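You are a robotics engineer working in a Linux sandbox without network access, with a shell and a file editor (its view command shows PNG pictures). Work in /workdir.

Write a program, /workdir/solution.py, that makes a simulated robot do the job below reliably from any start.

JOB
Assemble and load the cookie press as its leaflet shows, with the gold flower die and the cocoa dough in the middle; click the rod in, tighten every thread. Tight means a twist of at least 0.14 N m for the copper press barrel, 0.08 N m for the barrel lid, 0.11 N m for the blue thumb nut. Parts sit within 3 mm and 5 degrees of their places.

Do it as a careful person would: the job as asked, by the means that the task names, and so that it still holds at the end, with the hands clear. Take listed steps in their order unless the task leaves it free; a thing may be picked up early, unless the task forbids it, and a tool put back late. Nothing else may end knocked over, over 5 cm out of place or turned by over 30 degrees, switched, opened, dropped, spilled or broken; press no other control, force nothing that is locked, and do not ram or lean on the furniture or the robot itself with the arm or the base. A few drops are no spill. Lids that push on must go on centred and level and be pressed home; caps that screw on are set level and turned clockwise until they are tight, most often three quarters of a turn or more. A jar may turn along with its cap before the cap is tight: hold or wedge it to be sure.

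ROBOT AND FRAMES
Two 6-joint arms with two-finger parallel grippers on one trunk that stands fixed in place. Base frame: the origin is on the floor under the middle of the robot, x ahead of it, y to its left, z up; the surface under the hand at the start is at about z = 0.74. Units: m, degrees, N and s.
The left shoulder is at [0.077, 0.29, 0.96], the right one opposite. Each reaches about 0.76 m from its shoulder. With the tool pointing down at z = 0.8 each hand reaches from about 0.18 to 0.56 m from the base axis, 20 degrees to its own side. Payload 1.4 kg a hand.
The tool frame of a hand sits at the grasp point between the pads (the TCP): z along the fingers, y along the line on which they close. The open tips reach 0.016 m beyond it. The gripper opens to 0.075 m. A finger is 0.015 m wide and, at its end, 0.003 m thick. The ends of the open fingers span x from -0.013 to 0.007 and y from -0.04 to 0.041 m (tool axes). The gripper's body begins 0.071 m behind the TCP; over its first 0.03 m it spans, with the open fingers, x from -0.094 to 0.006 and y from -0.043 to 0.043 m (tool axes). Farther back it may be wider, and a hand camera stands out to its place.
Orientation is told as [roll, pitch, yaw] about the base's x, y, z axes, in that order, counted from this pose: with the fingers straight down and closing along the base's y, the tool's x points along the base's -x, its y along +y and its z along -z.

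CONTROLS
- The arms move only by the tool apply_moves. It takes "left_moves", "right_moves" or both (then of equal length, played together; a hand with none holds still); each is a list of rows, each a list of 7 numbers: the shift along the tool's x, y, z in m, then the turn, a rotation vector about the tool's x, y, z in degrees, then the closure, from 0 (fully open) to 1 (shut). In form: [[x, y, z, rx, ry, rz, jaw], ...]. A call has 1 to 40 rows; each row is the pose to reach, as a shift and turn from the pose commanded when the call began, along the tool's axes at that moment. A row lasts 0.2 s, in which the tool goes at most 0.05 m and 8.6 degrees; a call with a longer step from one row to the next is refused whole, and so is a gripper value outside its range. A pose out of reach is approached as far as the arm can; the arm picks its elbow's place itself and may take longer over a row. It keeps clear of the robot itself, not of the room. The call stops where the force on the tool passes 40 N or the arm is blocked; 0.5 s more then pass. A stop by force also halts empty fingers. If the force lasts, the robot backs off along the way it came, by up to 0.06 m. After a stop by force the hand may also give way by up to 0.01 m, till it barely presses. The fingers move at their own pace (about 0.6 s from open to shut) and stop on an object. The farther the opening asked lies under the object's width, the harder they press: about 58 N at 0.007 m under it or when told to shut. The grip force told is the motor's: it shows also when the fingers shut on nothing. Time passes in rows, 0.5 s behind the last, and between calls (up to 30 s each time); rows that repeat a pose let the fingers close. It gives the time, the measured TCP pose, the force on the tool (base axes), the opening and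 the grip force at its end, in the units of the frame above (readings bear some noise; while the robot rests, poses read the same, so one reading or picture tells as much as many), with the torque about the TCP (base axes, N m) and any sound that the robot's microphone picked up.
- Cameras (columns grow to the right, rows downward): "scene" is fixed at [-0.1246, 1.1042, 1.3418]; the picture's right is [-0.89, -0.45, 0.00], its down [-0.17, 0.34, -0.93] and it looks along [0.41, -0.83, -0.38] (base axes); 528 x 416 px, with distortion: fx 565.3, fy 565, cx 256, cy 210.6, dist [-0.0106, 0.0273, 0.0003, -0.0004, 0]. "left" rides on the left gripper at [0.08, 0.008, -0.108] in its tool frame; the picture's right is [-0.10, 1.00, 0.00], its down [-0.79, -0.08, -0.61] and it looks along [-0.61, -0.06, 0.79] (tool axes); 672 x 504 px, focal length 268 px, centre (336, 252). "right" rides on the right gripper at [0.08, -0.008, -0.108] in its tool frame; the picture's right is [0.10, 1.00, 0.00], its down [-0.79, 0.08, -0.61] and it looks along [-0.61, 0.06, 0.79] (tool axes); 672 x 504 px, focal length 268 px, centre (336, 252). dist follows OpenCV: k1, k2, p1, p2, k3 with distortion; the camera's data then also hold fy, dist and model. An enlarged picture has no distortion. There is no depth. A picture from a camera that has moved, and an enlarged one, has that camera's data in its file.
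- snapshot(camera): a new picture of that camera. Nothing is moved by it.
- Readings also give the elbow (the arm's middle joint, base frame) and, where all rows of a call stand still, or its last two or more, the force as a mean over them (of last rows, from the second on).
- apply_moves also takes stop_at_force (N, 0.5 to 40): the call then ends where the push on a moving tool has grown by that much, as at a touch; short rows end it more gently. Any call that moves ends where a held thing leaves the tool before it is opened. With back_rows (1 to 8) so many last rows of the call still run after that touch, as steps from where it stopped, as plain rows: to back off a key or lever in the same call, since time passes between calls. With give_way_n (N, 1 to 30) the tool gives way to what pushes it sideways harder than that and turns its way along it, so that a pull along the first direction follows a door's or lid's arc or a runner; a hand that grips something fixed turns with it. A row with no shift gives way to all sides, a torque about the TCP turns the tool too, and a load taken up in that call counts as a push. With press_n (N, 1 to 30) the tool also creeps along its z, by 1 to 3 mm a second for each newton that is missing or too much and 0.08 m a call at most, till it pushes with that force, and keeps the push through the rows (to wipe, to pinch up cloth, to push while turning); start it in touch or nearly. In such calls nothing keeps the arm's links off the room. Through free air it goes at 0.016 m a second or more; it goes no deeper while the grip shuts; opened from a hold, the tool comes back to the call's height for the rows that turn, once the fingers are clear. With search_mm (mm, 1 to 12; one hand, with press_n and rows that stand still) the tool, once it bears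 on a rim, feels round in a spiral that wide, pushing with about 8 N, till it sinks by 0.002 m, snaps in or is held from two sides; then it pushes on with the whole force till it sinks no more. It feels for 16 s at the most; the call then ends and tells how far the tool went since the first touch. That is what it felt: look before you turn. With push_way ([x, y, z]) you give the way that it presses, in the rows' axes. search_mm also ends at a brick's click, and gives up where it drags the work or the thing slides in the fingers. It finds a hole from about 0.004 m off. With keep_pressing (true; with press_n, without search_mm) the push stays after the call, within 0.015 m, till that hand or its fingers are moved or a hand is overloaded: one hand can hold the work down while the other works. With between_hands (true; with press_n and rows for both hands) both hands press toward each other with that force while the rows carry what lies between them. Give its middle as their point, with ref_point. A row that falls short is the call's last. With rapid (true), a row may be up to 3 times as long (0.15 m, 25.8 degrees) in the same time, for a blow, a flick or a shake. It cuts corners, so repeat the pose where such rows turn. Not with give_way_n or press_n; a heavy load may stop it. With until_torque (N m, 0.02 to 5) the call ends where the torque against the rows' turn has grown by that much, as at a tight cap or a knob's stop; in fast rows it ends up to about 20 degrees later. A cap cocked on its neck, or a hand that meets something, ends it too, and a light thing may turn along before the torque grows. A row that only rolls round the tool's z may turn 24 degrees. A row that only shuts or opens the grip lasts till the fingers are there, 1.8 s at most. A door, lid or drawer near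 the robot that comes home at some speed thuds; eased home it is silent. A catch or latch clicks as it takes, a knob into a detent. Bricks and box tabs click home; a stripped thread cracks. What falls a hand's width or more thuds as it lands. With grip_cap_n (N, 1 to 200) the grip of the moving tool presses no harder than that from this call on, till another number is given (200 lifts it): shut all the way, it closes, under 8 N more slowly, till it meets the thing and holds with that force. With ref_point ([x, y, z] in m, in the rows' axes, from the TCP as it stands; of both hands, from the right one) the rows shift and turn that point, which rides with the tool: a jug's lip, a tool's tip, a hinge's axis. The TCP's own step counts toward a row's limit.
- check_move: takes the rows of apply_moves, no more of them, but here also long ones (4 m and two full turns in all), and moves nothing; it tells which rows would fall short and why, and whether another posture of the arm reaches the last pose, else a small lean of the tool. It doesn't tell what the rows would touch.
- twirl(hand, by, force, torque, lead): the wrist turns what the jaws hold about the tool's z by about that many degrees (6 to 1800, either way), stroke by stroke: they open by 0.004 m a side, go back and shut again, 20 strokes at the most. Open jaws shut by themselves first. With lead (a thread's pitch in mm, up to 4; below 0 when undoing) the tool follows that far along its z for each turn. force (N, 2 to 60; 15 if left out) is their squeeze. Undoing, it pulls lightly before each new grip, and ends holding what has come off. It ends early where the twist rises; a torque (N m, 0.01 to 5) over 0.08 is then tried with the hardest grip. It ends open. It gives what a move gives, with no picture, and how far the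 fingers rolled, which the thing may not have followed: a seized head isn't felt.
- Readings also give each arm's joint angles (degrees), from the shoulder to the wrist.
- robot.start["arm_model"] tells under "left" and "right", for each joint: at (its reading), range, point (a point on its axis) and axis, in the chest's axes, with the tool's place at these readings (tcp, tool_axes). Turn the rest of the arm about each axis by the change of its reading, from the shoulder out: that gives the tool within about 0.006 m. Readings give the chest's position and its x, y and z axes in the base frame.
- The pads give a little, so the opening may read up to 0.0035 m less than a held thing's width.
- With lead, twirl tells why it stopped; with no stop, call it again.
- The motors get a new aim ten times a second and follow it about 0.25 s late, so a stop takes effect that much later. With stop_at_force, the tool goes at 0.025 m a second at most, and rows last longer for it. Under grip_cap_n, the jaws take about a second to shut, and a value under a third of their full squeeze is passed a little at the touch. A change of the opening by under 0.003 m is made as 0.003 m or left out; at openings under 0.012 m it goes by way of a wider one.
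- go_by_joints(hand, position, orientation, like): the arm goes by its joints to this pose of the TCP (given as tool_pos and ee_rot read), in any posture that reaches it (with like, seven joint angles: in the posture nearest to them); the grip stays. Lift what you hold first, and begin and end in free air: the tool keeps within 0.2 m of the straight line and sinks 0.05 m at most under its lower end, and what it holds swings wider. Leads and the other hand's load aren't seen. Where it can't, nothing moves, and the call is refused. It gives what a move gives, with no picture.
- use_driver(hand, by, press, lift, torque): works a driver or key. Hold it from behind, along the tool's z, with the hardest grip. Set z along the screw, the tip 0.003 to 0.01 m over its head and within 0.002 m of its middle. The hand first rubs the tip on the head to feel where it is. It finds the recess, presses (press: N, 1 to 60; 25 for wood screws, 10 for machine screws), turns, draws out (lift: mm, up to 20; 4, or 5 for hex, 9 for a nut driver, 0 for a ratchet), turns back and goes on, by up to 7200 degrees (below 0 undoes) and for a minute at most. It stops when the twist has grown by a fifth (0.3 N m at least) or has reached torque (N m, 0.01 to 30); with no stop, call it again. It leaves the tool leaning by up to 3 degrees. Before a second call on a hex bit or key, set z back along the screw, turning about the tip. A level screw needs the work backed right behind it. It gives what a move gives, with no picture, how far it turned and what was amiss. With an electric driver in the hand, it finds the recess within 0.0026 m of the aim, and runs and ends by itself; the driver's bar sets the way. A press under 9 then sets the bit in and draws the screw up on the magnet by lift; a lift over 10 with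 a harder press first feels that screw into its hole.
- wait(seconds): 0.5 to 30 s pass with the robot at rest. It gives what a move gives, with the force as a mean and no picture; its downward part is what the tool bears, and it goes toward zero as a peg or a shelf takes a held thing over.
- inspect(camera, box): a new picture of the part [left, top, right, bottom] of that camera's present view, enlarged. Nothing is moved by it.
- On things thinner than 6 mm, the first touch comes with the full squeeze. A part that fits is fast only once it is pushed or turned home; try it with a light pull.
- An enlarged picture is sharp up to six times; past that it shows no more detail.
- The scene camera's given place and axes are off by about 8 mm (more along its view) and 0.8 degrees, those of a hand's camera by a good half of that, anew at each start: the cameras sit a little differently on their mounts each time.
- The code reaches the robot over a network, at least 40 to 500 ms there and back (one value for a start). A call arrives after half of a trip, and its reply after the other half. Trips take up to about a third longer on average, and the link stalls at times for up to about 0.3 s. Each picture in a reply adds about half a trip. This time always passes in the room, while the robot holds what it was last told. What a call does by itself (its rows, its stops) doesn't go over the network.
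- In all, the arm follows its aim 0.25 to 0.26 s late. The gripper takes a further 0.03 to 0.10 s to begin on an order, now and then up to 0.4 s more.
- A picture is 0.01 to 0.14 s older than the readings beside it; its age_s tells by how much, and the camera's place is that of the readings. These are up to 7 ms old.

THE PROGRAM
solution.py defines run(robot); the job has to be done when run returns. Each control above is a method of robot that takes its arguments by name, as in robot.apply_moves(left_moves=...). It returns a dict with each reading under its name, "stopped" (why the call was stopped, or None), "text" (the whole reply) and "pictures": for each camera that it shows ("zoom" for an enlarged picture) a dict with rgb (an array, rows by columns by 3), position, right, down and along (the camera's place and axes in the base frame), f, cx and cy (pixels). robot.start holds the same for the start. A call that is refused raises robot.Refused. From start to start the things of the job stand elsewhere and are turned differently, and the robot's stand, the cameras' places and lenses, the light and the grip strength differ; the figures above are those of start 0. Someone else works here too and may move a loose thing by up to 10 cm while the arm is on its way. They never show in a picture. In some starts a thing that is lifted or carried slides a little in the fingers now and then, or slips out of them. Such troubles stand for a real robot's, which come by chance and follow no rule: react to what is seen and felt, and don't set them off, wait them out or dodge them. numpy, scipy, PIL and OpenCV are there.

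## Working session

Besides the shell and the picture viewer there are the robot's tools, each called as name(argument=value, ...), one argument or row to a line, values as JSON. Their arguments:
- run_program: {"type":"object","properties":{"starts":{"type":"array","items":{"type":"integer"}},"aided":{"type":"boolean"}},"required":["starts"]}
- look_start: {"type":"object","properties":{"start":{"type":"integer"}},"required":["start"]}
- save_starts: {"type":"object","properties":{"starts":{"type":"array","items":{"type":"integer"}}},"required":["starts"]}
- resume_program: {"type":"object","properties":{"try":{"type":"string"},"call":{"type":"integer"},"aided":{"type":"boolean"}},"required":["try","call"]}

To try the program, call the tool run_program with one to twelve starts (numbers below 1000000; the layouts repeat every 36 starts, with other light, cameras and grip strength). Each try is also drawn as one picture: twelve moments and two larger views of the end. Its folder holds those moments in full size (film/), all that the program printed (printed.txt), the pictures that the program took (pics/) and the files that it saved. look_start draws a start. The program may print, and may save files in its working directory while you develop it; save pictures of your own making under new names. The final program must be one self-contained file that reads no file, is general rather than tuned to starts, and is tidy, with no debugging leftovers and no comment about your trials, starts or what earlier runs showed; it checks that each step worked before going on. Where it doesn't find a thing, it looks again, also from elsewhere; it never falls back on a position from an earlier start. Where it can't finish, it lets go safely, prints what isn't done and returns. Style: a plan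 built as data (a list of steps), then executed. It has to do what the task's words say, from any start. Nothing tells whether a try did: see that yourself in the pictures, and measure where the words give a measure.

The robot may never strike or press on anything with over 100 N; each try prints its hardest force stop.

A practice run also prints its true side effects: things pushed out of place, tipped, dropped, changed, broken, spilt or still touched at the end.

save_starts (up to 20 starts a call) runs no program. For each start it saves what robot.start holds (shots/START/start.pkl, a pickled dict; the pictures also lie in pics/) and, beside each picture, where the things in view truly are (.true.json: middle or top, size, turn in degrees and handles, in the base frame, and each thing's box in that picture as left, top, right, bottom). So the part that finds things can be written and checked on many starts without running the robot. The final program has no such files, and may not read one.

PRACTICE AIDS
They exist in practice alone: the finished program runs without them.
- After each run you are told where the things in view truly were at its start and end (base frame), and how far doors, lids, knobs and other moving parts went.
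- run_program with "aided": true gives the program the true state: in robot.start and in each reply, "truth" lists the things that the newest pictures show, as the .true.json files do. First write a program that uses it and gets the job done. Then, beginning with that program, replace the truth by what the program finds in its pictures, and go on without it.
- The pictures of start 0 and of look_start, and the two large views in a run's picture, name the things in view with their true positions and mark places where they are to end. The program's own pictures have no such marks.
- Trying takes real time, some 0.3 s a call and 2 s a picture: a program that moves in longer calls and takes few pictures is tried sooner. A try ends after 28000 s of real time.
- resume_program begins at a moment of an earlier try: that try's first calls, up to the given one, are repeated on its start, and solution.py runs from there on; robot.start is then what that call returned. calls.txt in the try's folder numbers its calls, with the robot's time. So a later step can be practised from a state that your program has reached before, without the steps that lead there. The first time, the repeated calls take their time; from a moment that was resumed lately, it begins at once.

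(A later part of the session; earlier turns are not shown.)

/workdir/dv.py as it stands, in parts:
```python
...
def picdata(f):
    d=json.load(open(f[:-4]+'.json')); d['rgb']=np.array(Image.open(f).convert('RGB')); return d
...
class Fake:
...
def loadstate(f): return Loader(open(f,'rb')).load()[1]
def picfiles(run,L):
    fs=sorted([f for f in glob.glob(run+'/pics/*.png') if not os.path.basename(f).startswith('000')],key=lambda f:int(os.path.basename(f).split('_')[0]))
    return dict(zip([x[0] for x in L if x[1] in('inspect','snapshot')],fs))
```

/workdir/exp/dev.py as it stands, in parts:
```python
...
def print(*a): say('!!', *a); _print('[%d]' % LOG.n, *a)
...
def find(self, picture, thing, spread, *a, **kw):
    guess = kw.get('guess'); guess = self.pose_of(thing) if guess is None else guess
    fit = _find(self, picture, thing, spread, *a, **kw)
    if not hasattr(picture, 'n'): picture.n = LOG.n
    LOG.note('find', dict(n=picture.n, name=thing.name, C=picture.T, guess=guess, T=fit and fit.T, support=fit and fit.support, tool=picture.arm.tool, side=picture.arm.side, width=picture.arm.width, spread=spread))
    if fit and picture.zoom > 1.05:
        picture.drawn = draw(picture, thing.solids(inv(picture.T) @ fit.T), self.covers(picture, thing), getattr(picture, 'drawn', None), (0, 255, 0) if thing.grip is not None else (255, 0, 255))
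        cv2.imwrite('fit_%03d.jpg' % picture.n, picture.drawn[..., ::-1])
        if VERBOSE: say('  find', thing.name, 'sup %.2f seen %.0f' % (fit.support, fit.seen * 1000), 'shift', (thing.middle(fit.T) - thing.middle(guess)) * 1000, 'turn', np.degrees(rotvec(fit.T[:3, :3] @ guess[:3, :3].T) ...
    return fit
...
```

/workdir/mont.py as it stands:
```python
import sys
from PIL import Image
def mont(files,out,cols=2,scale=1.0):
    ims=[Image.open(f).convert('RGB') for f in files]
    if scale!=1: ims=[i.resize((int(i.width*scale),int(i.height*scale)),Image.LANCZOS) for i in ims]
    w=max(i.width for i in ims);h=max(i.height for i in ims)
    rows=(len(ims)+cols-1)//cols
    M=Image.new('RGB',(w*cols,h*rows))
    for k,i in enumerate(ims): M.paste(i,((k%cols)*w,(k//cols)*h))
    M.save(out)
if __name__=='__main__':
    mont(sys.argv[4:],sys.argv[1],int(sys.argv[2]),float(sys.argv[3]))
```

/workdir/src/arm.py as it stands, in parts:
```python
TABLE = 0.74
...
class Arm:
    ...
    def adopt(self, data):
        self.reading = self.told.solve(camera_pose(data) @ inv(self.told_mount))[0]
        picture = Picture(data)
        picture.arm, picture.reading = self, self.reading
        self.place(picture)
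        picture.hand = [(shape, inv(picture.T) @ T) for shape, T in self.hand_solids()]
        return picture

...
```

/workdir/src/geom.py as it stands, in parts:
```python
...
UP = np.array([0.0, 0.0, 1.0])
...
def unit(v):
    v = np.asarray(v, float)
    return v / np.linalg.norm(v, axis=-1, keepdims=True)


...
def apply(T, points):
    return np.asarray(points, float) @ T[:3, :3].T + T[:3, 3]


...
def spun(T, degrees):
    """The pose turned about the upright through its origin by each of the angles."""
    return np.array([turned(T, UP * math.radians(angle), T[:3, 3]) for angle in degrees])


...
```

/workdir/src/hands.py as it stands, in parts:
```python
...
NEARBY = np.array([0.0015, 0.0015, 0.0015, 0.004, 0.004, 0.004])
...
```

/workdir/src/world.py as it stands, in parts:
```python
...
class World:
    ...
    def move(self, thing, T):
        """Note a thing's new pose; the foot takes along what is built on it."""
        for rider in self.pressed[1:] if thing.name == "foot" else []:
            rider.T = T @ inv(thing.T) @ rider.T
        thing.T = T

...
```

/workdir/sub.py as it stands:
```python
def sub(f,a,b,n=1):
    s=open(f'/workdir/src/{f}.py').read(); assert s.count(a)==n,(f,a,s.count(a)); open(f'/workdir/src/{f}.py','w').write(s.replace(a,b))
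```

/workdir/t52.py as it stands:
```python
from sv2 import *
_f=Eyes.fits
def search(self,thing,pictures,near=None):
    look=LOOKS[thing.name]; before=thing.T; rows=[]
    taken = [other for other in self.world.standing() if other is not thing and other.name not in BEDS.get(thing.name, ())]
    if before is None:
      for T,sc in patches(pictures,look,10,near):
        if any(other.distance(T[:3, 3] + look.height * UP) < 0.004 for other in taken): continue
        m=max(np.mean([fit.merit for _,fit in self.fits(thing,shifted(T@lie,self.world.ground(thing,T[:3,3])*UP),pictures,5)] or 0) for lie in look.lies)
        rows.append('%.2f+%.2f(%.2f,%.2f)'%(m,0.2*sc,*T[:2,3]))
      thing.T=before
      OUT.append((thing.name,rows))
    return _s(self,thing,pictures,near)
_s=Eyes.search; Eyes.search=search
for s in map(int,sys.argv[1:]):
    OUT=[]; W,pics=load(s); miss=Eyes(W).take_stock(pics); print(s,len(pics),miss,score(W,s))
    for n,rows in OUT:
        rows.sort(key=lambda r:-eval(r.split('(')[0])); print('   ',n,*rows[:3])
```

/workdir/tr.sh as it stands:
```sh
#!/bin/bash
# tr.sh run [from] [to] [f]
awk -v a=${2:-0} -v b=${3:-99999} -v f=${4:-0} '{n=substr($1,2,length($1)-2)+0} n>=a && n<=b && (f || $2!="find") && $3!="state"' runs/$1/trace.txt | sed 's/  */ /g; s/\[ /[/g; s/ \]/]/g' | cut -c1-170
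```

View /workdir/v/a.png

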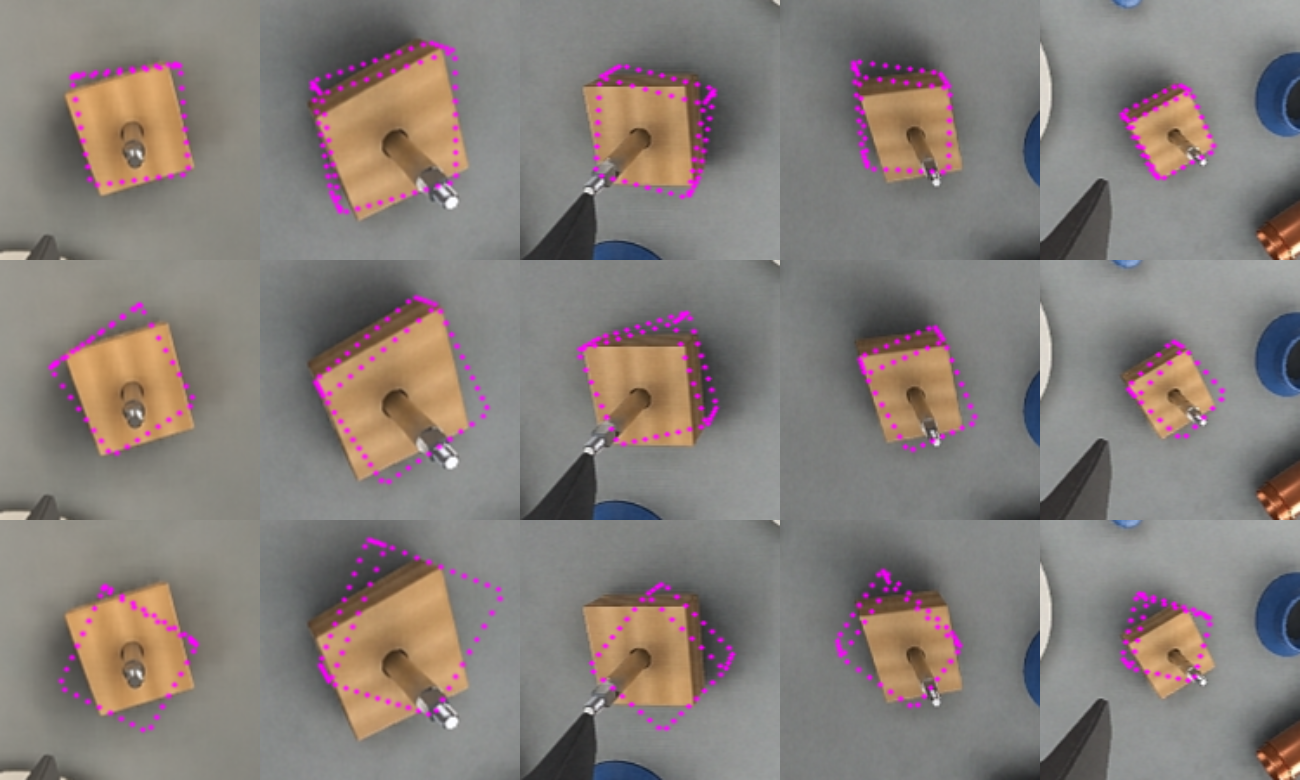

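```bash
cd /workdir && python3 - <<'E'
from sub import sub
sub('sight','spun(np.eye(4), (0, 30, 60))','spun(np.eye(4), range(0, 90, 10))')
E
(OMP_NUM_THREADS=1 python3 t52.py $(seq 1 11) > sa.out 2>&1 &  OMP_NUM_THREADS=1 python3 t52.py $(seq 12 22) > sb.out 2>&1; wait); cat sa.out sb.out > s.out; grep -v "^  " s.out; python3 - <<'E'
import re,collections
B=collections.defaultdict(list)
for l in open('/workdir/s.out'):
    if not l.startswith('  '): s=l.split()[0]; had=set(); continue
    name=re.match(r'\s*([a-z ]+?) \d',l).group(1); v=[float(a)+float(b) for a,b in re.findall(r'(-?\d\.\d\d)\+(\d\.\d\d)\(',l)]+[0,0]
    k=2 if name=='honey' and name not in had else 1; had.add(name)
    B[name].append((v[k-1],v[k],s))
for n,r in B.items(): print(n,'true lowest',[(round(a,2),s) for a,b,s in sorted(r)[:3]],'false highest',[(round(b,2),s) for a,b,s in sorted(r,key=lambda x:-x[1])[:3]])
E
```

```text
1 24 [] {}
2 24 [] {'barrel': 3}
3 24 [] {}
4 24 [] {}
5 24 [] {}
6 24 [] {}
7 24 [] {}
8 24 [] {}
9 24 [] {}
10 24 [] {'die holder': 3, 'barrel': 3}
11 24 [] {}
12 24 [] {}
13 24 [] {}
14 24 [] {}
15 24 [] {}
16 24 [] {}
17 24 [] {'handle': 3}
18 24 [] {'barrel': 5}
19 24 [] {}
20 24 [] {}
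21 24 [] {}
22 24 [] {}
die holder true lowest [(0.73, '1'), (0.74, '2'), (0.75, '4')] false highest [(0.62, '18'), (0.6, '8'), (0.59, '20')]
plate true lowest [(0.95, '19'), (0.96, '7'), (0.96, '21')] false highest [(0.55, '16'), (0.52, '22'), (0.47, '18')]
cocoa true lowest [(1.03, '2'), (1.09, '6'), (1.09, '7')] false highest [(0.72, '2'), (0.65, '19'), (0.62, '11')]
honey true lowest [(0.86, '8'), (0.86, '8'), (0.93, '2')] false highest [(0, '1'), (0, '1'), (0, '2')]
foot true lowest [(0.83, '13'), (0.83, '2'), (0.84, '10')] false highest [(0.47, '17'), (0.43, '1'), (0.43, '14')]
lid true lowest [(0.83, '2'), (0.87, '13'), (0.89, '7')] false highest [(0.35, '5'), (0.35, '17'), (0.35, '18')]
nut true lowest [(0.96, '2'), (1.01, '21'), (1.01, '10')] false highest [(0.5, '8'), (0.5, '11'), (0.49, '5')]
barrel true lowest [(0.63, '18'), (0.67, '9'), (0.7, '11')] false highest [(0.56, '20'), (0.53, '19'), (0.53, '22')]
rod holder true lowest [(0.92, '21'), (0.93, '8'), (0.94, '13')] false highest [(0.69, '8'), (0.69, '20'), (0.68, '5')]
handle true lowest [(0.87, '7'), (0.96, '21'), (0.97, '2')] false highest [(0.64, '8'), (0.64, '11'), (0.63, '18')]
piston true lowest [(0.71, '4'), (0.72, '1'), (0.75, '2')] false highest [(0.57, '22'), (0.54, '1'), (0.54, '4')]
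```

```bash
cd /workdir && cat lg2.py; grep -h -B0 "  lower from 3[0-9]\.[0-9] to \(2[0-9]\|3[0-9]\)" runs/0{67,71,72}_start*/trace.txt | sed 's/  */ /g' | awk '{print}' | sort -k6,6n | cut -c1-110
```

```text
from dv import *
# lg2.py RUN a b STATE : held part's origin per call, relative to the last found target
run='runs/'+sys.argv[1]; a,b=int(sys.argv[2]),int(sys.argv[3])
F=Fake(run); job=loadstate(sorted(glob.glob(run+'/state_*.pkl'))[0]); W=job.world
grip=None; tgt=None; name=sys.argv[4]; tname=sys.argv[5]
for n,kind,tag,d in F.L:
    if kind!='note' or n>b: continue
    if tag=='find' and d['T'] is not None:
        if d['name']==name: grip=inv(d['tool'])@d['T']
        if d['name']==tname: tgt=d['T']
    if tag=='send' and n>=a and d['held']:
        arm=getattr(W,d['side']); T=arm.chain.forward(d['q1']+arm.offsets)@grip; A=arm.chain.forward(d['aims'][-1]+arm.offsets)@grip
        print(n,len(d['aims']),((T-tgt)[:3,3]*1000).round(1),'tilt',(T[:2,2]*57).round(1),'lead',np.degrees(d['aims'][-1]-d['q1']).round(1),'F',d['force'])
--
--
--
--
--
--
--
--
--
--
--
--
--
--
--
--
--
--
--
--
--
--
--
--
--
--
--
--
--
--
--
--
--
--
--
--
--
--
--
--
--
--
--
--
[147] lower from 36.2 to 24.7 reached 32.0 off [0.07 0.94] tilt 0.1 F [ 2.4 0.8 -1.2]
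[117] lower from 36.4 to 24.9 reached 32.4 off [-0.09 1.09] tilt 0.9 F [-0.2 -1. -0.3]
[133] lower from 36.4 to 24.9 reached 32.0 off [-0.2 1.17] tilt 0.6 F [ 0.2 -0.7 -1.2]
[144] lower from 36.4 to 24.9 reached 32.6 off [-0.26 1.45] tilt 0.4 F [-0.4 -0.7 -1.2]
[123] lower from 36.5 to 25.0 reached 31.5 off [ 2.77 -0.65] tilt 0.3 F [-2.5 0. -1.6]
[157] lower from 36.5 to 25.0 reached 32.3 off [-0.26 0.12] tilt 0.2 F [-1.2 0.5 -1.7]
[159] lower from 36.5 to 25.0 reached 33.9 off [-2.54 1.51] tilt 0.8 F [-0.6 0.3 -0.3]
[120] lower from 36.6 to 25.1 reached 32.0 off [-0.39 0.95] tilt 0.3 F [-1.8 0.5 -1.8]
[121] lower from 36.7 to 25.2 reached 32.5 off [-1.31 -1.15] tilt 0.7 F [-0.9 0.7 -1.7]
[122] lower from 36.7 to 25.2 reached 32.1 off [-0.95 -0.47] tilt 0.4 F [ 1.7 -0.1 -1.8]
[142] lower from 36.7 to 25.2 reached 32.4 off [ 0.11 -1.29] tilt 0.3 F [-1.7 -1.3 -1.5]
[163] lower from 36.7 to 25.2 reached 32.9 off [0.71 0.57] tilt 0.3 F [-2.6 0.8 -0.7]
[120] lower from 36.8 to 25.3 reached 31.7 off [-0.25 1.21] tilt 0.4 F [ 0.9 -0.6 -1.3]
[134] lower from 36.9 to 25.4 reached 31.6 off [0.16 0.05] tilt 0.3 F [ 0. 0.2 -0.9]
[147] lower from 36.9 to 25.4 reached 30.9 off [1.15 1.61] tilt 0.8 F [ 0. 0. -1.4]
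[168] lower from 36.9 to 25.4 reached 32.6 off [-0.07 0.04] tilt 0.3 F [ 0.3 0.3 -2.1]
[127] lower from 37.0 to 25.5 reached 32.9 off [0.7 1.61] tilt 0.3 F [ 0.6 -0.7 -1.9]
[173] lower from 37.1 to 25.6 reached 32.6 off [1.37 0.72] tilt 0.4 F [-1.1 0.9 -0.7]
[152] lower from 37.2 to 25.7 reached 32.8 off [-0.29 -0.81] tilt 0.5 F [ 1.2 2.2 -1.6]
[144] lower from 37.3 to 25.8 reached 32.9 off [0.16 1.4 ] tilt 0.3 F [-0.7 1.7 -1.3]
[144] lower from 37.8 to 26.3 reached 34.1 off [-0.63 0.32] tilt 0.2 F [ 3.3 0.2 -1.1]
[120] lower from 38.7 to 27.2 reached 34.1 off [ 0.27 -0.12] tilt 0.4 F [-1.1 -1.5 -1.3]
[99] lower from 35.5 to 29.5 reached 31.5 off [0.08 0.81] tilt 0.2 F [-0.4 -0.6 -0.3]
[116] lower from 35.6 to 29.6 reached 29.9 off [0.57 0.71] tilt 0.2 F [1. 0.1 0. ]
[108] lower from 35.7 to 29.7 reached 31.8 off [-0.26 -1.53] tilt 0.2 F [ 0.2 0.1 -0.9]
[93] lower from 35.7 to 29.7 reached 32.9 off [-0.06 0.02] tilt 0.1 F [ 0.9 0.1 -1. ]
[90] lower from 35.8 to 29.8 reached 32.1 off [-1.45 -1.26] tilt 0.2 F [-1.3 0.2 -0.1]
[102] lower from 35.9 to 29.9 reached 33.2 off [0.98 0.32] tilt 0.2 F [1. 0.5 0.2]
[91] lower from 36.0 to 30.0 reached 32.2 off [-0.46 0.59] tilt 0.4 F [-2.7 0.3 -0.4]
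[133] lower from 36.1 to 30.1 reached 32.1 off [-0.58 1.66] tilt 0.4 F [-1.1 -0.5 -1.4]
[94] lower from 36.1 to 30.1 reached 32.6 off [0.38 0.81] tilt 0.4 F [-3. 1.1 -0.2]
[118] lower from 36.2 to 30.2 reached 34.1 off [ 1.47 -0.64] tilt 0.3 F [2.4 0. 0.8]
[119] lower from 36.2 to 30.2 reached 32.2 off [-1.37 1.05] tilt 0.3 F [ 1.3 -0.1 -1.3]
[93] lower from 36.2 to 30.2 reached 32.3 off [-0.86 0.89] tilt 0.4 F [-0.1 1.4 0.3]
[108] lower from 36.3 to 30.3 reached 32.7 off [0.48 0.8 ] tilt 0.4 F [-1.9 -0.1 -0.8]
[115] lower from 36.4 to 30.4 reached 33.3 off [-0.09 -0.02] tilt 0.2 F [2. 0.1 0.1]
[92] lower from 36.4 to 30.4 reached 31.0 off [-1.02 -1.1 ] tilt 0.3 F [ 0.3 -0.2 -0.1]
[95] lower from 36.4 to 30.4 reached 33.1 off [-0.19 0.75] tilt 0.2 F [-2.1 0. 0.2]
[95] lower from 36.5 to 30.5 reached 32.4 off [0.08 1.45] tilt 0.1 F [ 0.5 -0.8 -1.1]
[89] lower from 36.7 to 30.7 reached 32.1 off [-0.31 -0.74] tilt 0.2 F [ 0.1 0.3 -1. ]
[97] lower from 36.7 to 30.7 reached 32.6 off [0.28 0.69] tilt 0.4 F [-1. -0.7 0. ]
[103] lower from 36.8 to 30.8 reached 33.1 off [0.34 0.72] tilt 0.2 F [ 1.6 -0.8 -0.3]
[92] lower from 37.0 to 31.0 reached 33.3 off [0.7 0.51] tilt 0.3 F [ 0.1 -0.3 0.7]
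[92] lower from 37.0 to 31.0 reached 33.6 off [0.22 0.37] tilt 0.3 F [-1.6 1. -0.2]
[96] lower from 37.3 to 31.3 reached 32.7 off [-0.75 0.68] tilt 0.3 F [ 0.5 0.8 -1. ]
```

```bash
cd /workdir && ./tr.sh 072_start20 66 125 1; ls runs/072_start20/fit_0[89]* runs/072_start20/fit_10*
```

```text
[70] lower from 6.0 to -9.0 reached -0.6 off [-1.62 -0.64] tilt 0.4 F [1.2 -0.4 -1.2]
[73] find foot sup 0.84 seen 715 shift [0.23 0.68 -0.22] turn [-0.13 0.12 0.]
[73] == step 2 insert die
[75] find die sup 0.86 seen 408 shift [2.1 1.35 0.94] turn [-0.02 0.02 0.]
[79] find die sup 0.85 seen 405 shift [0.2 -0.22 -0.34] turn [0.03 0.03 0.]
[83] find die sup 0.87 seen 394 shift [0.02 0.01 0.09] turn [0.05 -0.05 -0.]
[83] take die left cost 3.1 lean 0 w 46.5 f 17.1 grip err [0.17 -0. 0.11] [0.03 -0.22 -0.06]
[85] find die sup 0.85 seen 395 shift [-0.01 0. -0.01] turn [0.02 0.05 -0.]
[86] find foot sup 0.88 seen 617 shift [-0.35 -2.44 -0.92] turn [-0.07 0.09 -0.]
[89] find die sup 0.82 seen 395 shift [-0.04 0.05 0.1] turn [0.07 0.07 -0.]
[93] lower from 35.7 to 29.7 reached 32.9 off [-0.06 0.02] tilt 0.1 F [0.9 0.1 -1.]
[96] find foot sup 0.83 seen 547 shift [0.54 1.71 0.55] turn [0.03 -0.06 -0.]
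[97] find die sup 0.36 seen 347 shift [0.73 -2.09 6.56] turn [-1.13 -2.21 -0.]
[98] find die sup 0.23 seen 253 shift [-3.57 0.58 0.9] turn [0.49 -0.69 0.]
[100] find foot sup 0.79 seen 571 shift [-0.29 1.31 -0.24] turn [0.03 -0.04 -0.]
[101] find die sup 0.35 seen 318 shift [-4.04 -0.23 2.12] turn [-0.5 -0.96 -0.]
[102] find die sup 0.49 seen 362 shift [-2.18 3.21 7.31] turn [-3.09 -3.02 -0.]
[104] find foot sup 0.84 seen 510 shift [0.47 0.03 -0.] turn [0.14 -0.03 -0.]
[105] find die sup 0.44 seen 363 shift [-0.11 -3.89 -1.44] turn [-1.22 -0.24 -0.]
[106] find die sup 0.47 seen 359 shift [-0.22 -3.93 -1.38] turn [-1.31 0.16 -0.01]
[108] find foot sup 0.84 seen 503 shift [-0.34 -2.32 -0.21] turn [-0.3 -0.06 0.]
[109] find die sup 0.73 seen 393 shift [1.68 2.03 -3.84] turn [-3.22 -2.05 -0.03]
[109] in_place die False [1.31 -0.65 25.63] tilt 11.3
[109] !! insert die: the die is not in its place
[111] find foot sup 0.80 seen 548 shift [0.51 2.26 0.21] turn [0.16 -0.05 -0.]
[112] find die sup 0.29 seen 346 shift [2.93 -1.64 2.75] turn [1.05 -1.07 0.]
[113] find die sup 0.27 seen 220 shift [5.5 -6.47 2.25] turn [1.16 0.33 0.]
[115] find foot sup 0.84 seen 547 shift [0.06 0.31 -0.3] turn [0.14 -0. -0.]
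[116] find die sup 0.26 seen 243 shift [5.1 -1.66 -0.54] turn [-1.18 0.47 0.]
[117] find die sup 0.33 seen 244 shift [4.65 -1.85 -0.02] turn [-1.11 -1.55 -0.]
[119] find foot sup 0.84 seen 532 shift [-0.54 -2.78 -0.09] turn [-0.3 0.08 0.]
[120] find die sup 0.52 seen 384 shift [0.06 -0.89 9.] turn [-3.09 -2.6 -0.]
[121] find die sup 0.60 seen 402 shift [0.07 -0.91 8.17] turn [-6.12 -3.69 -0.]
[121] in_place die False [1.19 -0.74 25.13] tilt 6.9
runs/072_start20/fit_083.jpg
runs/072_start20/fit_085.jpg
runs/072_start20/fit_086.jpg
runs/072_start20/fit_089.jpg
runs/072_start20/fit_096.jpg
runs/072_start20/fit_097.jpg
runs/072_start20/fit_098.jpg
runs/072_start20/fit_100.jpg
runs/072_start20/fit_101.jpg
runs/072_start20/fit_102.jpg
runs/072_start20/fit_104.jpg
runs/072_start20/fit_105.jpg
runs/072_start20/fit_106.jpg
runs/072_start20/fit_108.jpg
runs/072_start20/fit_109.jpg
```

```bash
cd /workdir && R=runs/072_start20; python3 mont.py v/a.png 3 0.8 $R/fit_086.jpg $R/fit_089.jpg $R/fit_096.jpg $R/fit_097.jpg $R/fit_109.jpg $R/fit_121.jpg; python3 lg2.py 072_start20 84 95 die foot
```

```text
84 16 [-43.4 -41.9  44.8] tilt [-0.1  0.2] lead [ 0.2  0.7 -0.  -0.1 -0.1 -0.2] F [-0.2  0.1  1.2]
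87 9 [ 0.9 -0.1 44.1] tilt [-0.2 -0.1] lead [-0.3  0.4 -0.6  0.5  0.3 -0.3] F [-3.5  0.4  0.7]
88 2 [ 0.2  0.  39.4] tilt [0.2 0.1] lead [-0.2  0.3  0.3 -0.1 -0.1 -0.2] F [ 1.5 -0.2  0.9]
90 1 [ 0.6 -0.2 36.8] tilt [ 0.2 -0. ] lead [-0.1  0.4 -0.1 -0.1  0.  -0. ] F [ 0.4 -0.4 -0.2]
91 3 [ 1.2 -0.2 34.3] tilt [0.  0.1] lead [ 0.1  0.3  0.5 -0.3  0.2  0.1] F [-1.2 -1.1  1.5]
92 3 [ 0.6 -0.9 33.4] tilt [-0.1 -0. ] lead [ 0.1  0.8  0.4 -0.5  0.3  0.3] F [0.6 0.9 1.5]
93 1 [ 0.2 -0.1 34. ] tilt [0.1 0. ] lead [ 0.2 -0.3 -0.1 -0.1  0.3  0.1] F [ 0.9  0.1 -1. ]
94 2 [ 0.3 -0.1 33.8] tilt [ 0. -0.] lead [ 0.1 -0.3 -0.1 -0.1  0.2  0. ] F [ 0.26 -0.05 -0.52]
```

View /workdir/v/a.png

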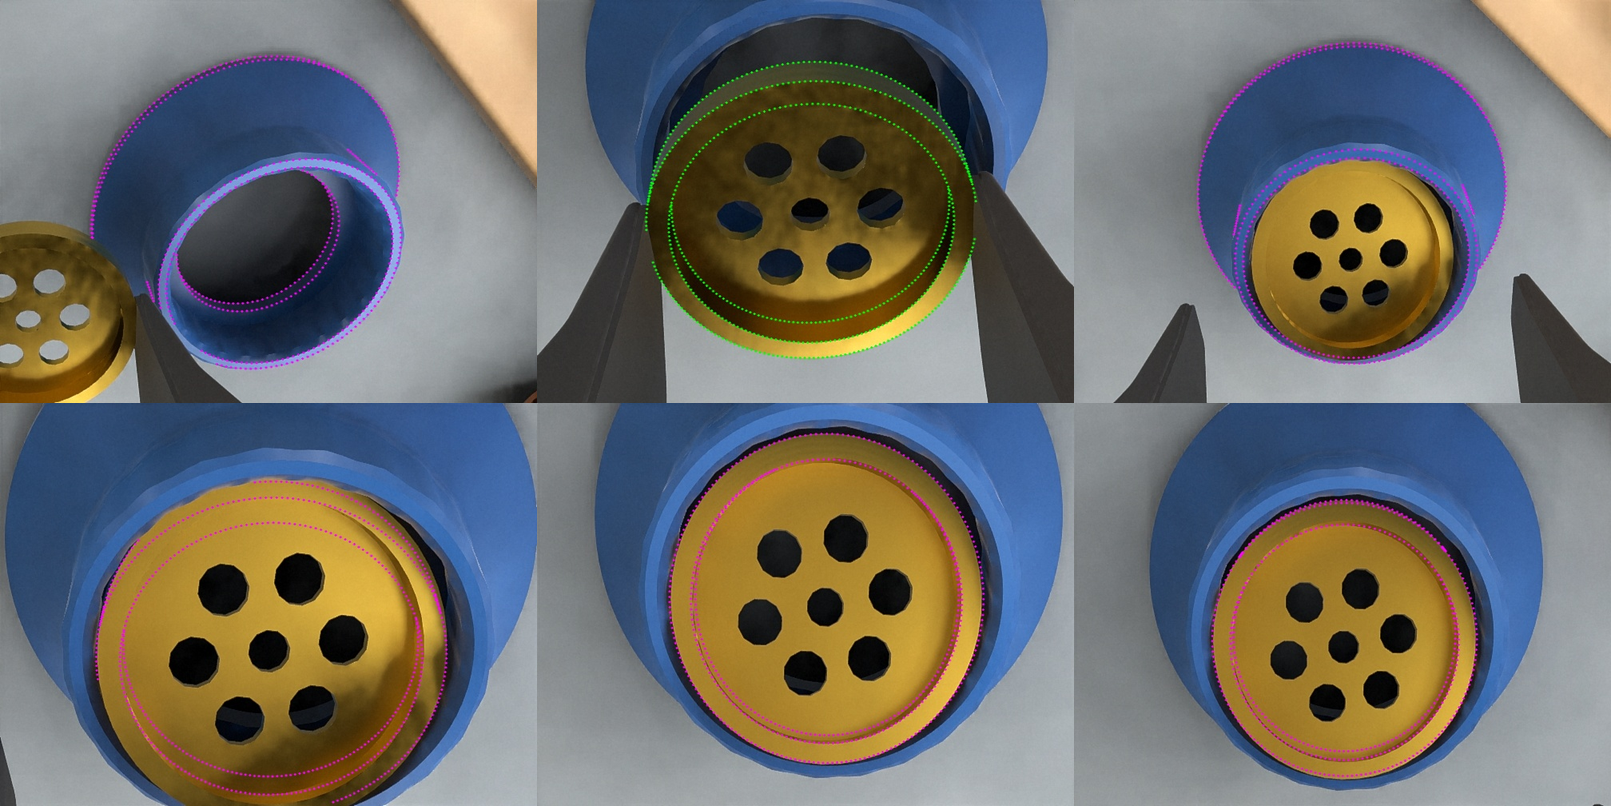

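```bash
cd /workdir && cat > t55.py <<'E'
from dv import *
import re,collections
R=collections.defaultdict(list)
for run in sorted(glob.glob('runs/067_start*')+glob.glob('runs/07[12]_start*')):
    F=Fake(run); L=F.L; files=picfiles(run,L); finds=[d for n,k,t,d in L if k=='note' and t=='find']
    step=None
    for l in open(run+'/trace.txt'):
        m=re.match(r'\[(\d+)\] == step (\d+) (\w+) (\w+)',l)
        if m: step=int(m.group(2)),m.group(3),m.group(4),int(m.group(1)); continue
        m=re.match(r'\[(\d+)\]\s+lower from (\S+) to',l)
        if not m or step[1]!='insert' or float(m.group(2))<33 or step[2] not in sys.argv[1:]: continue
        n=int(m.group(1)); name=step[2]
        fe=[d for d in finds if d['name']==name and d['n']<n][-1]; side=[d for d in finds if d['name']=='foot' and d['n']<fe['n']][-1]
        after=[d for d in finds if d['name']=='foot' and d['n']>n][:1]
        if fe['T'] is None or not after or after[0]['T'] is None: continue
        job=loadstate(f'{run}/state_{step[0]:02d}.pkl'); W=job.world; arm=getattr(W,fe['side']); arm.width=fe['width']
        p=arm.adopt(picdata(files[fe['n']])); foot=job.foot
        T0=side['T'].copy(); sight=T0[:3,3]-side['C'][:3,3]; T0[:3,3]+=(TABLE-T0[2,3])*sight/sight[2]/(1+0.12/(sight@sight)); W.move(foot,T0)
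        th=min((t for t in W.things if t.name==name and t not in W.pressed),key=lambda t:0); th.T=fe['T']
        fit=W.find(p,foot,NEARBY)
        if not fit: continue
        h=0.033 if name in('die','barrel') else 0.136
        ax=fe['tool'][:3,1]; ax=np.array([unit(np.cross(ax,UP)),unit(ax*[1,1,0]),UP])
        a=ax@(apply(fit.T,h*UP)-apply(T0,h*UP))*1000; b=ax@(apply(after[0]['T'],h*UP)-apply(T0,h*UP))*1000
        R[name].append(np.r_[a,b]); print(run[5:],name,'sup %.2f seen %.0f'%(fit.support,fit.seen*1000),'entry',a.round(1),'after',b.round(1))
for n,r in R.items(): r=np.array(r); print(n,len(r),'mean',r.mean(0),'sd',r.std(0),'sd diff',(r[:,:3]-r[:,3:]).std(0))
E
python3 t55.py die barrel
```

```text
067_start1 die sup 0.90 seen 266 entry [-1.3  2.1  0.2] after [-1.1  1.7  0.6]
067_start2 die sup 0.76 seen 262 entry [-0.1  2.1 -0.3] after [-0.   1.5  0.3]
067_start3 die sup 0.87 seen 271 entry [-0.1  2.7  0.1] after [-0.2  2.1  0.8]
067_start3 barrel sup 0.69 seen 115 entry [-2.  -0.2  0.9] after [-2.4 -1.2  1.8]
067_start4 die sup 0.79 seen 253 entry [ 0.6  2.  -0.1] after [0.8 2.6 0.5]
067_start5 die sup 0.83 seen 250 entry [ 0.3  0.6 -0.4] after [0.2 0.2 0.1]
067_start5 barrel sup 0.82 seen 103 entry [-1.4 -0.5 -2. ] after [ 0.4 -0.4  1.5]
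067_start6 die sup 0.80 seen 259 entry [ 0.6  1.8 -0.2] after [0.4 1.3 1.1]
067_start6 barrel sup 0.78 seen 80 entry [-2.2 -0.7 -0.5] after [-4.1  0.3  2.4]
071_start10 die sup 0.80 seen 266 entry [ 0.5  2.6 -0.3] after [-0.2  1.8 -0.2]
071_start10 barrel sup 0.90 seen 18 entry [ 2.4 -1.1 -0.4] after [-8.9  1.2 -0.6]
071_start11 die sup 0.86 seen 260 entry [ 0.8  0.9 -0.3] after [0.6 2.1 0.2]
071_start11 barrel sup 0.77 seen 28 entry [ 1.1 -3.5  0.8] after [-1.8  0.1  1.6]
071_start12 die sup 0.81 seen 261 entry [-1.1  3.   0.4] after [-0.6  1.7  0.7]
071_start13 die sup 0.69 seen 258 entry [ 0.9 -1.1 -0.6] after [ 0.9 -2.   0.4]
071_start14 die sup 0.80 seen 256 entry [-0.3 -1.1 -0.4] after [-0.5 -2.3  0.4]
071_start15 die sup 0.96 seen 14 entry [ 1.1  3.5 -1.7] after [ 0.2  2.9 -1.2]
071_start8 die sup 0.80 seen 257 entry [ 0.2 -1.8  0.3] after [-0.1 -2.2  1. ]
071_start9 die sup 0.84 seen 260 entry [-0.1  1.  -0.5] after [-0.5  2.6  0.6]
071_start9 barrel sup 0.86 seen 75 entry [-2.1 -0.7  0.3] after [-1.9  0.3  1.8]
072_start11 die sup 0.83 seen 267 entry [ 0.5  0.4 -0.2] after [0.1 1.4 0.5]
072_start11 barrel sup 0.71 seen 18 entry [ 0.3 -3.2  0.2] after [-3.4  0.8  1.6]
072_start14 die sup 0.83 seen 258 entry [-0.4 -1.5 -0.2] after [-0.7 -2.3  0.6]
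072_start16 die sup 0.81 seen 261 entry [ 0.1  0.2 -0.2] after [-0.4  1.2  0.7]
072_start16 barrel sup 0.97 seen 73 entry [-2.2 -0.2 -0.7] after [-3.5 -0.3  1.5]
072_start17 die sup 0.91 seen 258 entry [ 0.6  1.8 -0.2] after [0.4 1.6 1.1]
072_start18 die sup 0.88 seen 258 entry [-0.1 -0.3  0.1] after [-0.1 -0.7  1.2]
072_start18 barrel sup 0.70 seen 140 entry [-0.8 -0.2  0.1] after [-2.4 -0.1  2.1]
072_start19 die sup 0.74 seen 265 entry [-0.3 -2.3 -0.5] after [-0.4 -2.4  0.2]
072_start20 die sup 0.87 seen 264 entry [-1.2  2.2 -0.1] after [-0.8  1.6  0.5]
072_start21 die sup 0.81 seen 262 entry [-0.1  1.5 -0.3] after [-0.5  2.3  0.3]
072_start21 barrel sup 0.79 seen 108 entry [ 0.1 -0.2 -1.4] after [-1.3 -0.5  1.3]
072_start22 die sup 0.91 seen 243 entry [ 0.4  0.6 -0.3] after [0.1 2.1 1. ]
072_start22 barrel sup 0.86 seen 81 entry [-1.9  0.2 -0.7] after [-2.5  0.   2.1]
die 23 mean [ 0.07  0.9  -0.26 -0.1   0.82  0.49] sd [0.63 1.59 0.39 0.49 1.77 0.49] sd diff [0.32 0.86 0.31]
barrel 11 mean [-0.79 -0.94 -0.31 -2.9   0.02  1.55] sd [1.51 1.21 0.84 2.23 0.63 0.75] sd diff [3.25 1.61 1.06]
```

```bash
cd /workdir && python3 t55.py honey cocoa piston | awk 'NR%4==0 || /mean/'; python3 mont.py v/a.png 4 0.6 $(python3 - <<'E'
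import re,glob
run='runs/071_start10'; out=[]; last=None
for l in open(run+'/trace.txt'):
    m=re.match(r'\[(\d+)\]\s+find',l)
    if m: last=m.group(1)
    m=re.match(r'\[(\d+)\]\s+lower from (\S+) to',l)
    if m and float(m.group(2))>33: out.append(f'{run}/fit_{int(last):03d}.jpg')
print(*out)
E
)
```

```text
067_start1 piston sup 0.86 seen 169 entry [-0.4  1.2  0.9] after [-0.   0.6  1.1]
067_start3 cocoa sup 0.92 seen 177 entry [ 0.4 -1.4  0.5] after [-1.9 -0.3  0.7]
067_start4 cocoa sup 0.88 seen 195 entry [ 0.5 -0.3  0.2] after [ 0.2 -2.1  0.6]
067_start5 honey sup 0.96 seen 150 entry [-0.1 -1.2  0.6] after [-1.9 -0.2  0.5]
067_start6 honey sup 0.89 seen 140 entry [-0.8 -0.1  0.6] after [-2.5 -1.9  0.9]
071_start10 honey sup 0.90 seen 172 entry [-0.6 -1.3  1.4] after [-2.  -1.8 -0.5]
071_start11 honey sup 0.95 seen 142 entry [-0.2 -1.8  0.7] after [-2.6 -0.6  0.6]
071_start12 honey sup 0.92 seen 151 entry [-0.5 -0.9  0.6] after [-3.3  0.2  0.7]
071_start13 honey sup 0.88 seen 168 entry [-0.7  0.5  0.4] after [-1.2  0.8  0.4]
071_start15 honey sup 0.95 seen 145 entry [-0.  -1.7  0.7] after [-2.  -1.   0.6]
071_start8 honey sup 0.87 seen 167 entry [-0.4  0.4  0.7] after [-2.5 -0.6  0.8]
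071_start9 honey sup 0.95 seen 138 entry [-0.5 -2.1  0.6] after [-2.1 -1.6  0.8]
072_start11 honey sup 0.94 seen 180 entry [-0.  -0.7  0.4] after [-2.4 -1.8  1. ]
072_start16 honey sup 0.92 seen 196 entry [ 0.3 -1.   0.6] after [-0.2 -1.9  0.5]
072_start17 honey sup 0.95 seen 151 entry [-0.4 -2.1  0.7] after [-1.5  0.1  1.1]
072_start18 honey sup 0.94 seen 169 entry [ 0.1 -0.6  0.6] after [-0.8  1.   1.1]
072_start18 piston sup 0.89 seen 189 entry [ 0.3 -1.5  0.8] after [0.4 0.1 0.3]
072_start19 honey sup 0.86 seen 200 entry [1.1 0.7 0.2] after [-0.2  0.5  1. ]
072_start21 honey sup 0.86 seen 181 entry [ 0.  -1.9  0.8] after [ 0.4 -0.4  0.8]
072_start22 honey sup 0.95 seen 174 entry [-0.2  0.2  0.2] after [-1.9 -1.2 -0.2]
honey 40 mean [-0.27 -0.8   0.62 -1.75 -0.5   0.61] sd [0.37 0.89 0.33 1.02 0.94 0.45] sd diff [0.95 1.12 0.59]
cocoa 21 mean [-0.1  -0.68  0.46 -1.52 -0.52  0.64] sd [0.27 0.82 0.41 0.8  0.86 0.41] sd diff [0.86 1.07 0.55]
piston 20 mean [-0.21 -0.37  0.56 -0.2  -0.2   0.95] sd [0.39 1.33 0.25 0.33 0.89 0.33] sd diff [0.32 0.93 0.41]
```

View /workdir/v/a.png

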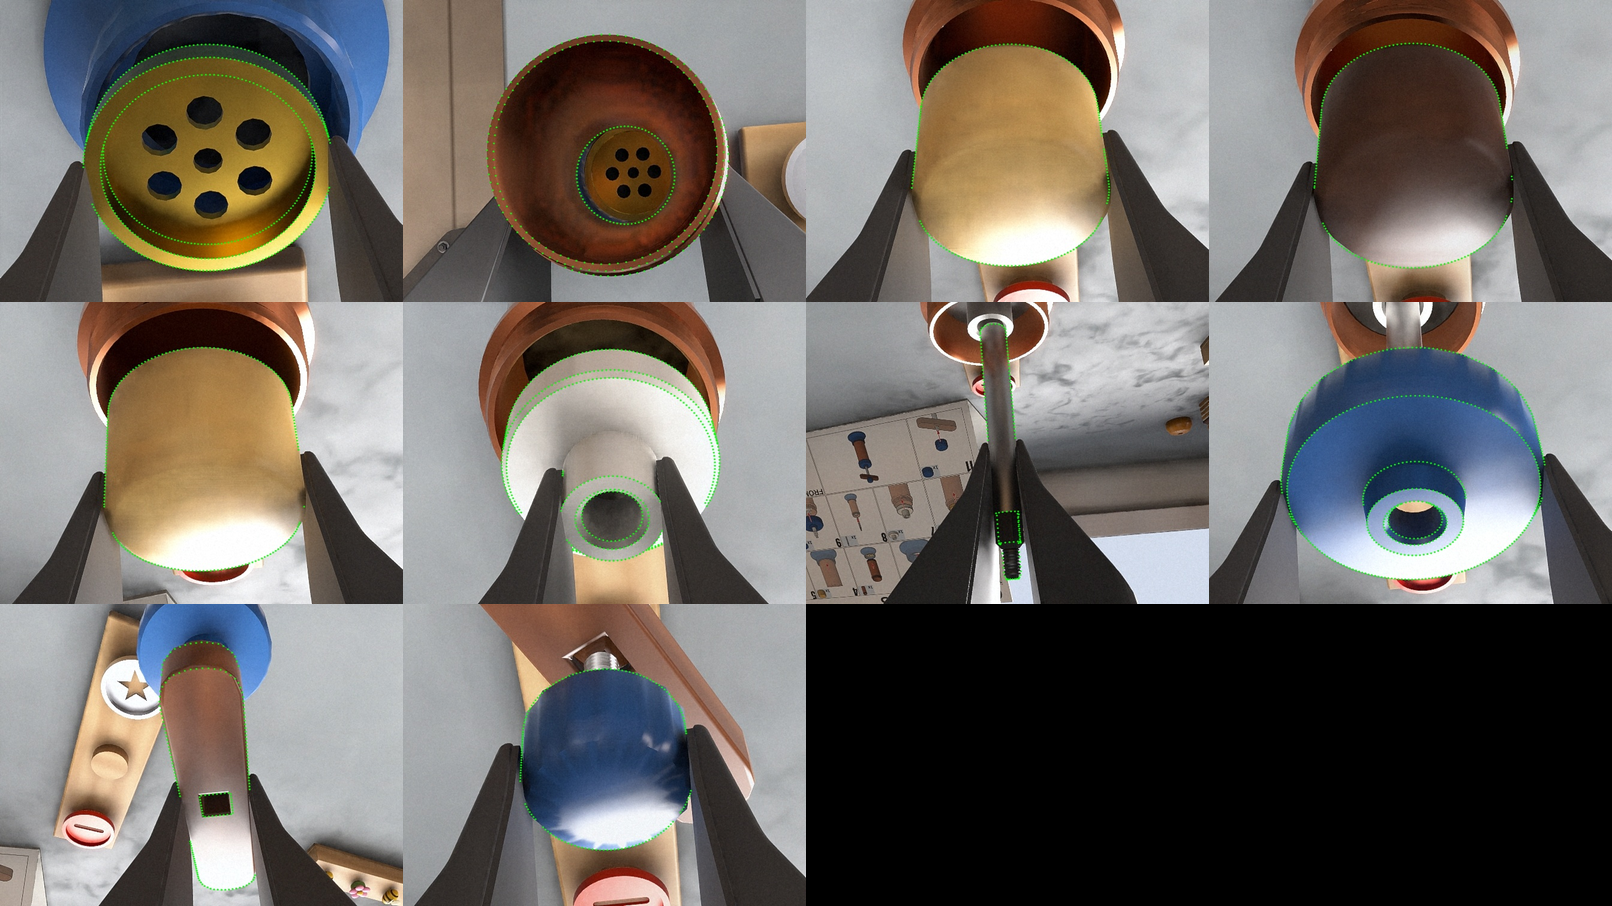

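```bash
cd /workdir && for r in runs/067_start* runs/070_start7 runs/071_start* runs/072_start*; do echo -n "$(basename $r): "; grep -h '!!' $r/trace.txt | grep -v "done t" | cut -c1-90 | sed 's/ !! / /; s/the //g; s/insert /i./; s/is not//' | uniq -f1 | head -5 | tr '\n' ';'; echo; done
```

```text
067_start1: [109] i.barrel: barrel lies other way round;
067_start2: [323] i.honey: honey  in fingers;[378] i.honey: neither hand can get at honey;[379] Not done from i.honey;
067_start3: [477] i.rod: rod does not go in;[801] i.handle: handle  where it was;[894] Not done from i.handle;
067_start4: [306] i.honey: honey  in fingers;[320] i.honey: honey  where it was;[374] Not done from i.honey;
067_start5: [459] i.lid: left arm was stopped: stopped in row 30 (left hand): arm was ;[473] i.lid: row 3 steps farther than a row can; nothing moved;[475] while letting go: row 3 steps farther than a row can; nothing moved;[475] Not done from i.lid;
067_start6: [576] i.handle: right arm cannot reach there;[579] i.handle: handle  where it was;[596] i.handle: right arm was stopped: stopped in row 1 (right hand): arm ;[693] i.handle: handle  in its place;
070_start7: [53] stand foot: foot  where it was;
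071_start10: 
071_start11: [581] i.lid: lid does not go in;[882] i.handle: handle  in its place;[947] i.handle: handle  where it was;[1208] Not done from i.handle;
071_start12: 
071_start13: [610] screw nut: other hand cannot reach rod;[612] Not done from screw nut;
071_start14: [322] i.honey: honey  between fingers;[353] i.honey: honey  where it was;[407] i.honey: honey  to be seen anywhere;[473] i.honey: honey  where it was;[527] i.honey: honey  to be seen anywhere;
071_start15: [531] i.handle: handle  where it was;[631] screw nut: other hand cannot reach rod;[632] Not done from screw nut;
071_start8: [330] i.honey: honey  where it was;
071_start9: [132] i.barrel: left arm was stopped: stopped in row 7 (left hand): held t;
072_start11: [402] D 0.09 snap at 56.9 False;[412] end at -1.3 False stopped in row 2 (left hand): force on tool passed its ;
072_start14: [53] stand foot: foot  where it was;[176] i.barrel: barrel  in its place;[243] i.barrel: barrel  where it was;[512] Not done from i.barrel;
072_start16: [410] D 0.09 snap at 57.0 False;[426] end at -1.5 False stopped in row 2 (left hand): force on tool passed its ;
072_start17: [263] i.cocoa: cocoa  where it was;[447] D 0.13 snap at 88.2 False;[450] end at 5.0 False stopped in row 2 (left hand): force on tool passed its l;
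072_start18: [125] i.barrel: barrel  where it was;[367] i.honey: honey  where it was;[534] D 0.09 snap at 59.9 False;[549] end at -0.2 False stopped in row 2 (left hand): force on tool passed its ;
072_start19: [261] i.cocoa: cocoa  where it was;[441] click rod: hand cannot get over rod;[442] Not done from click rod;
072_start20: [109] i.die: die  in its place;[185] i.die: die  between fingers;[497] Not done from i.die;
072_start21: [475] click rod: hand cannot get over rod;[476] Not done from click rod;
072_start22: [373] i.rod: rod  where it was;[519] Not done from i.rod;
```

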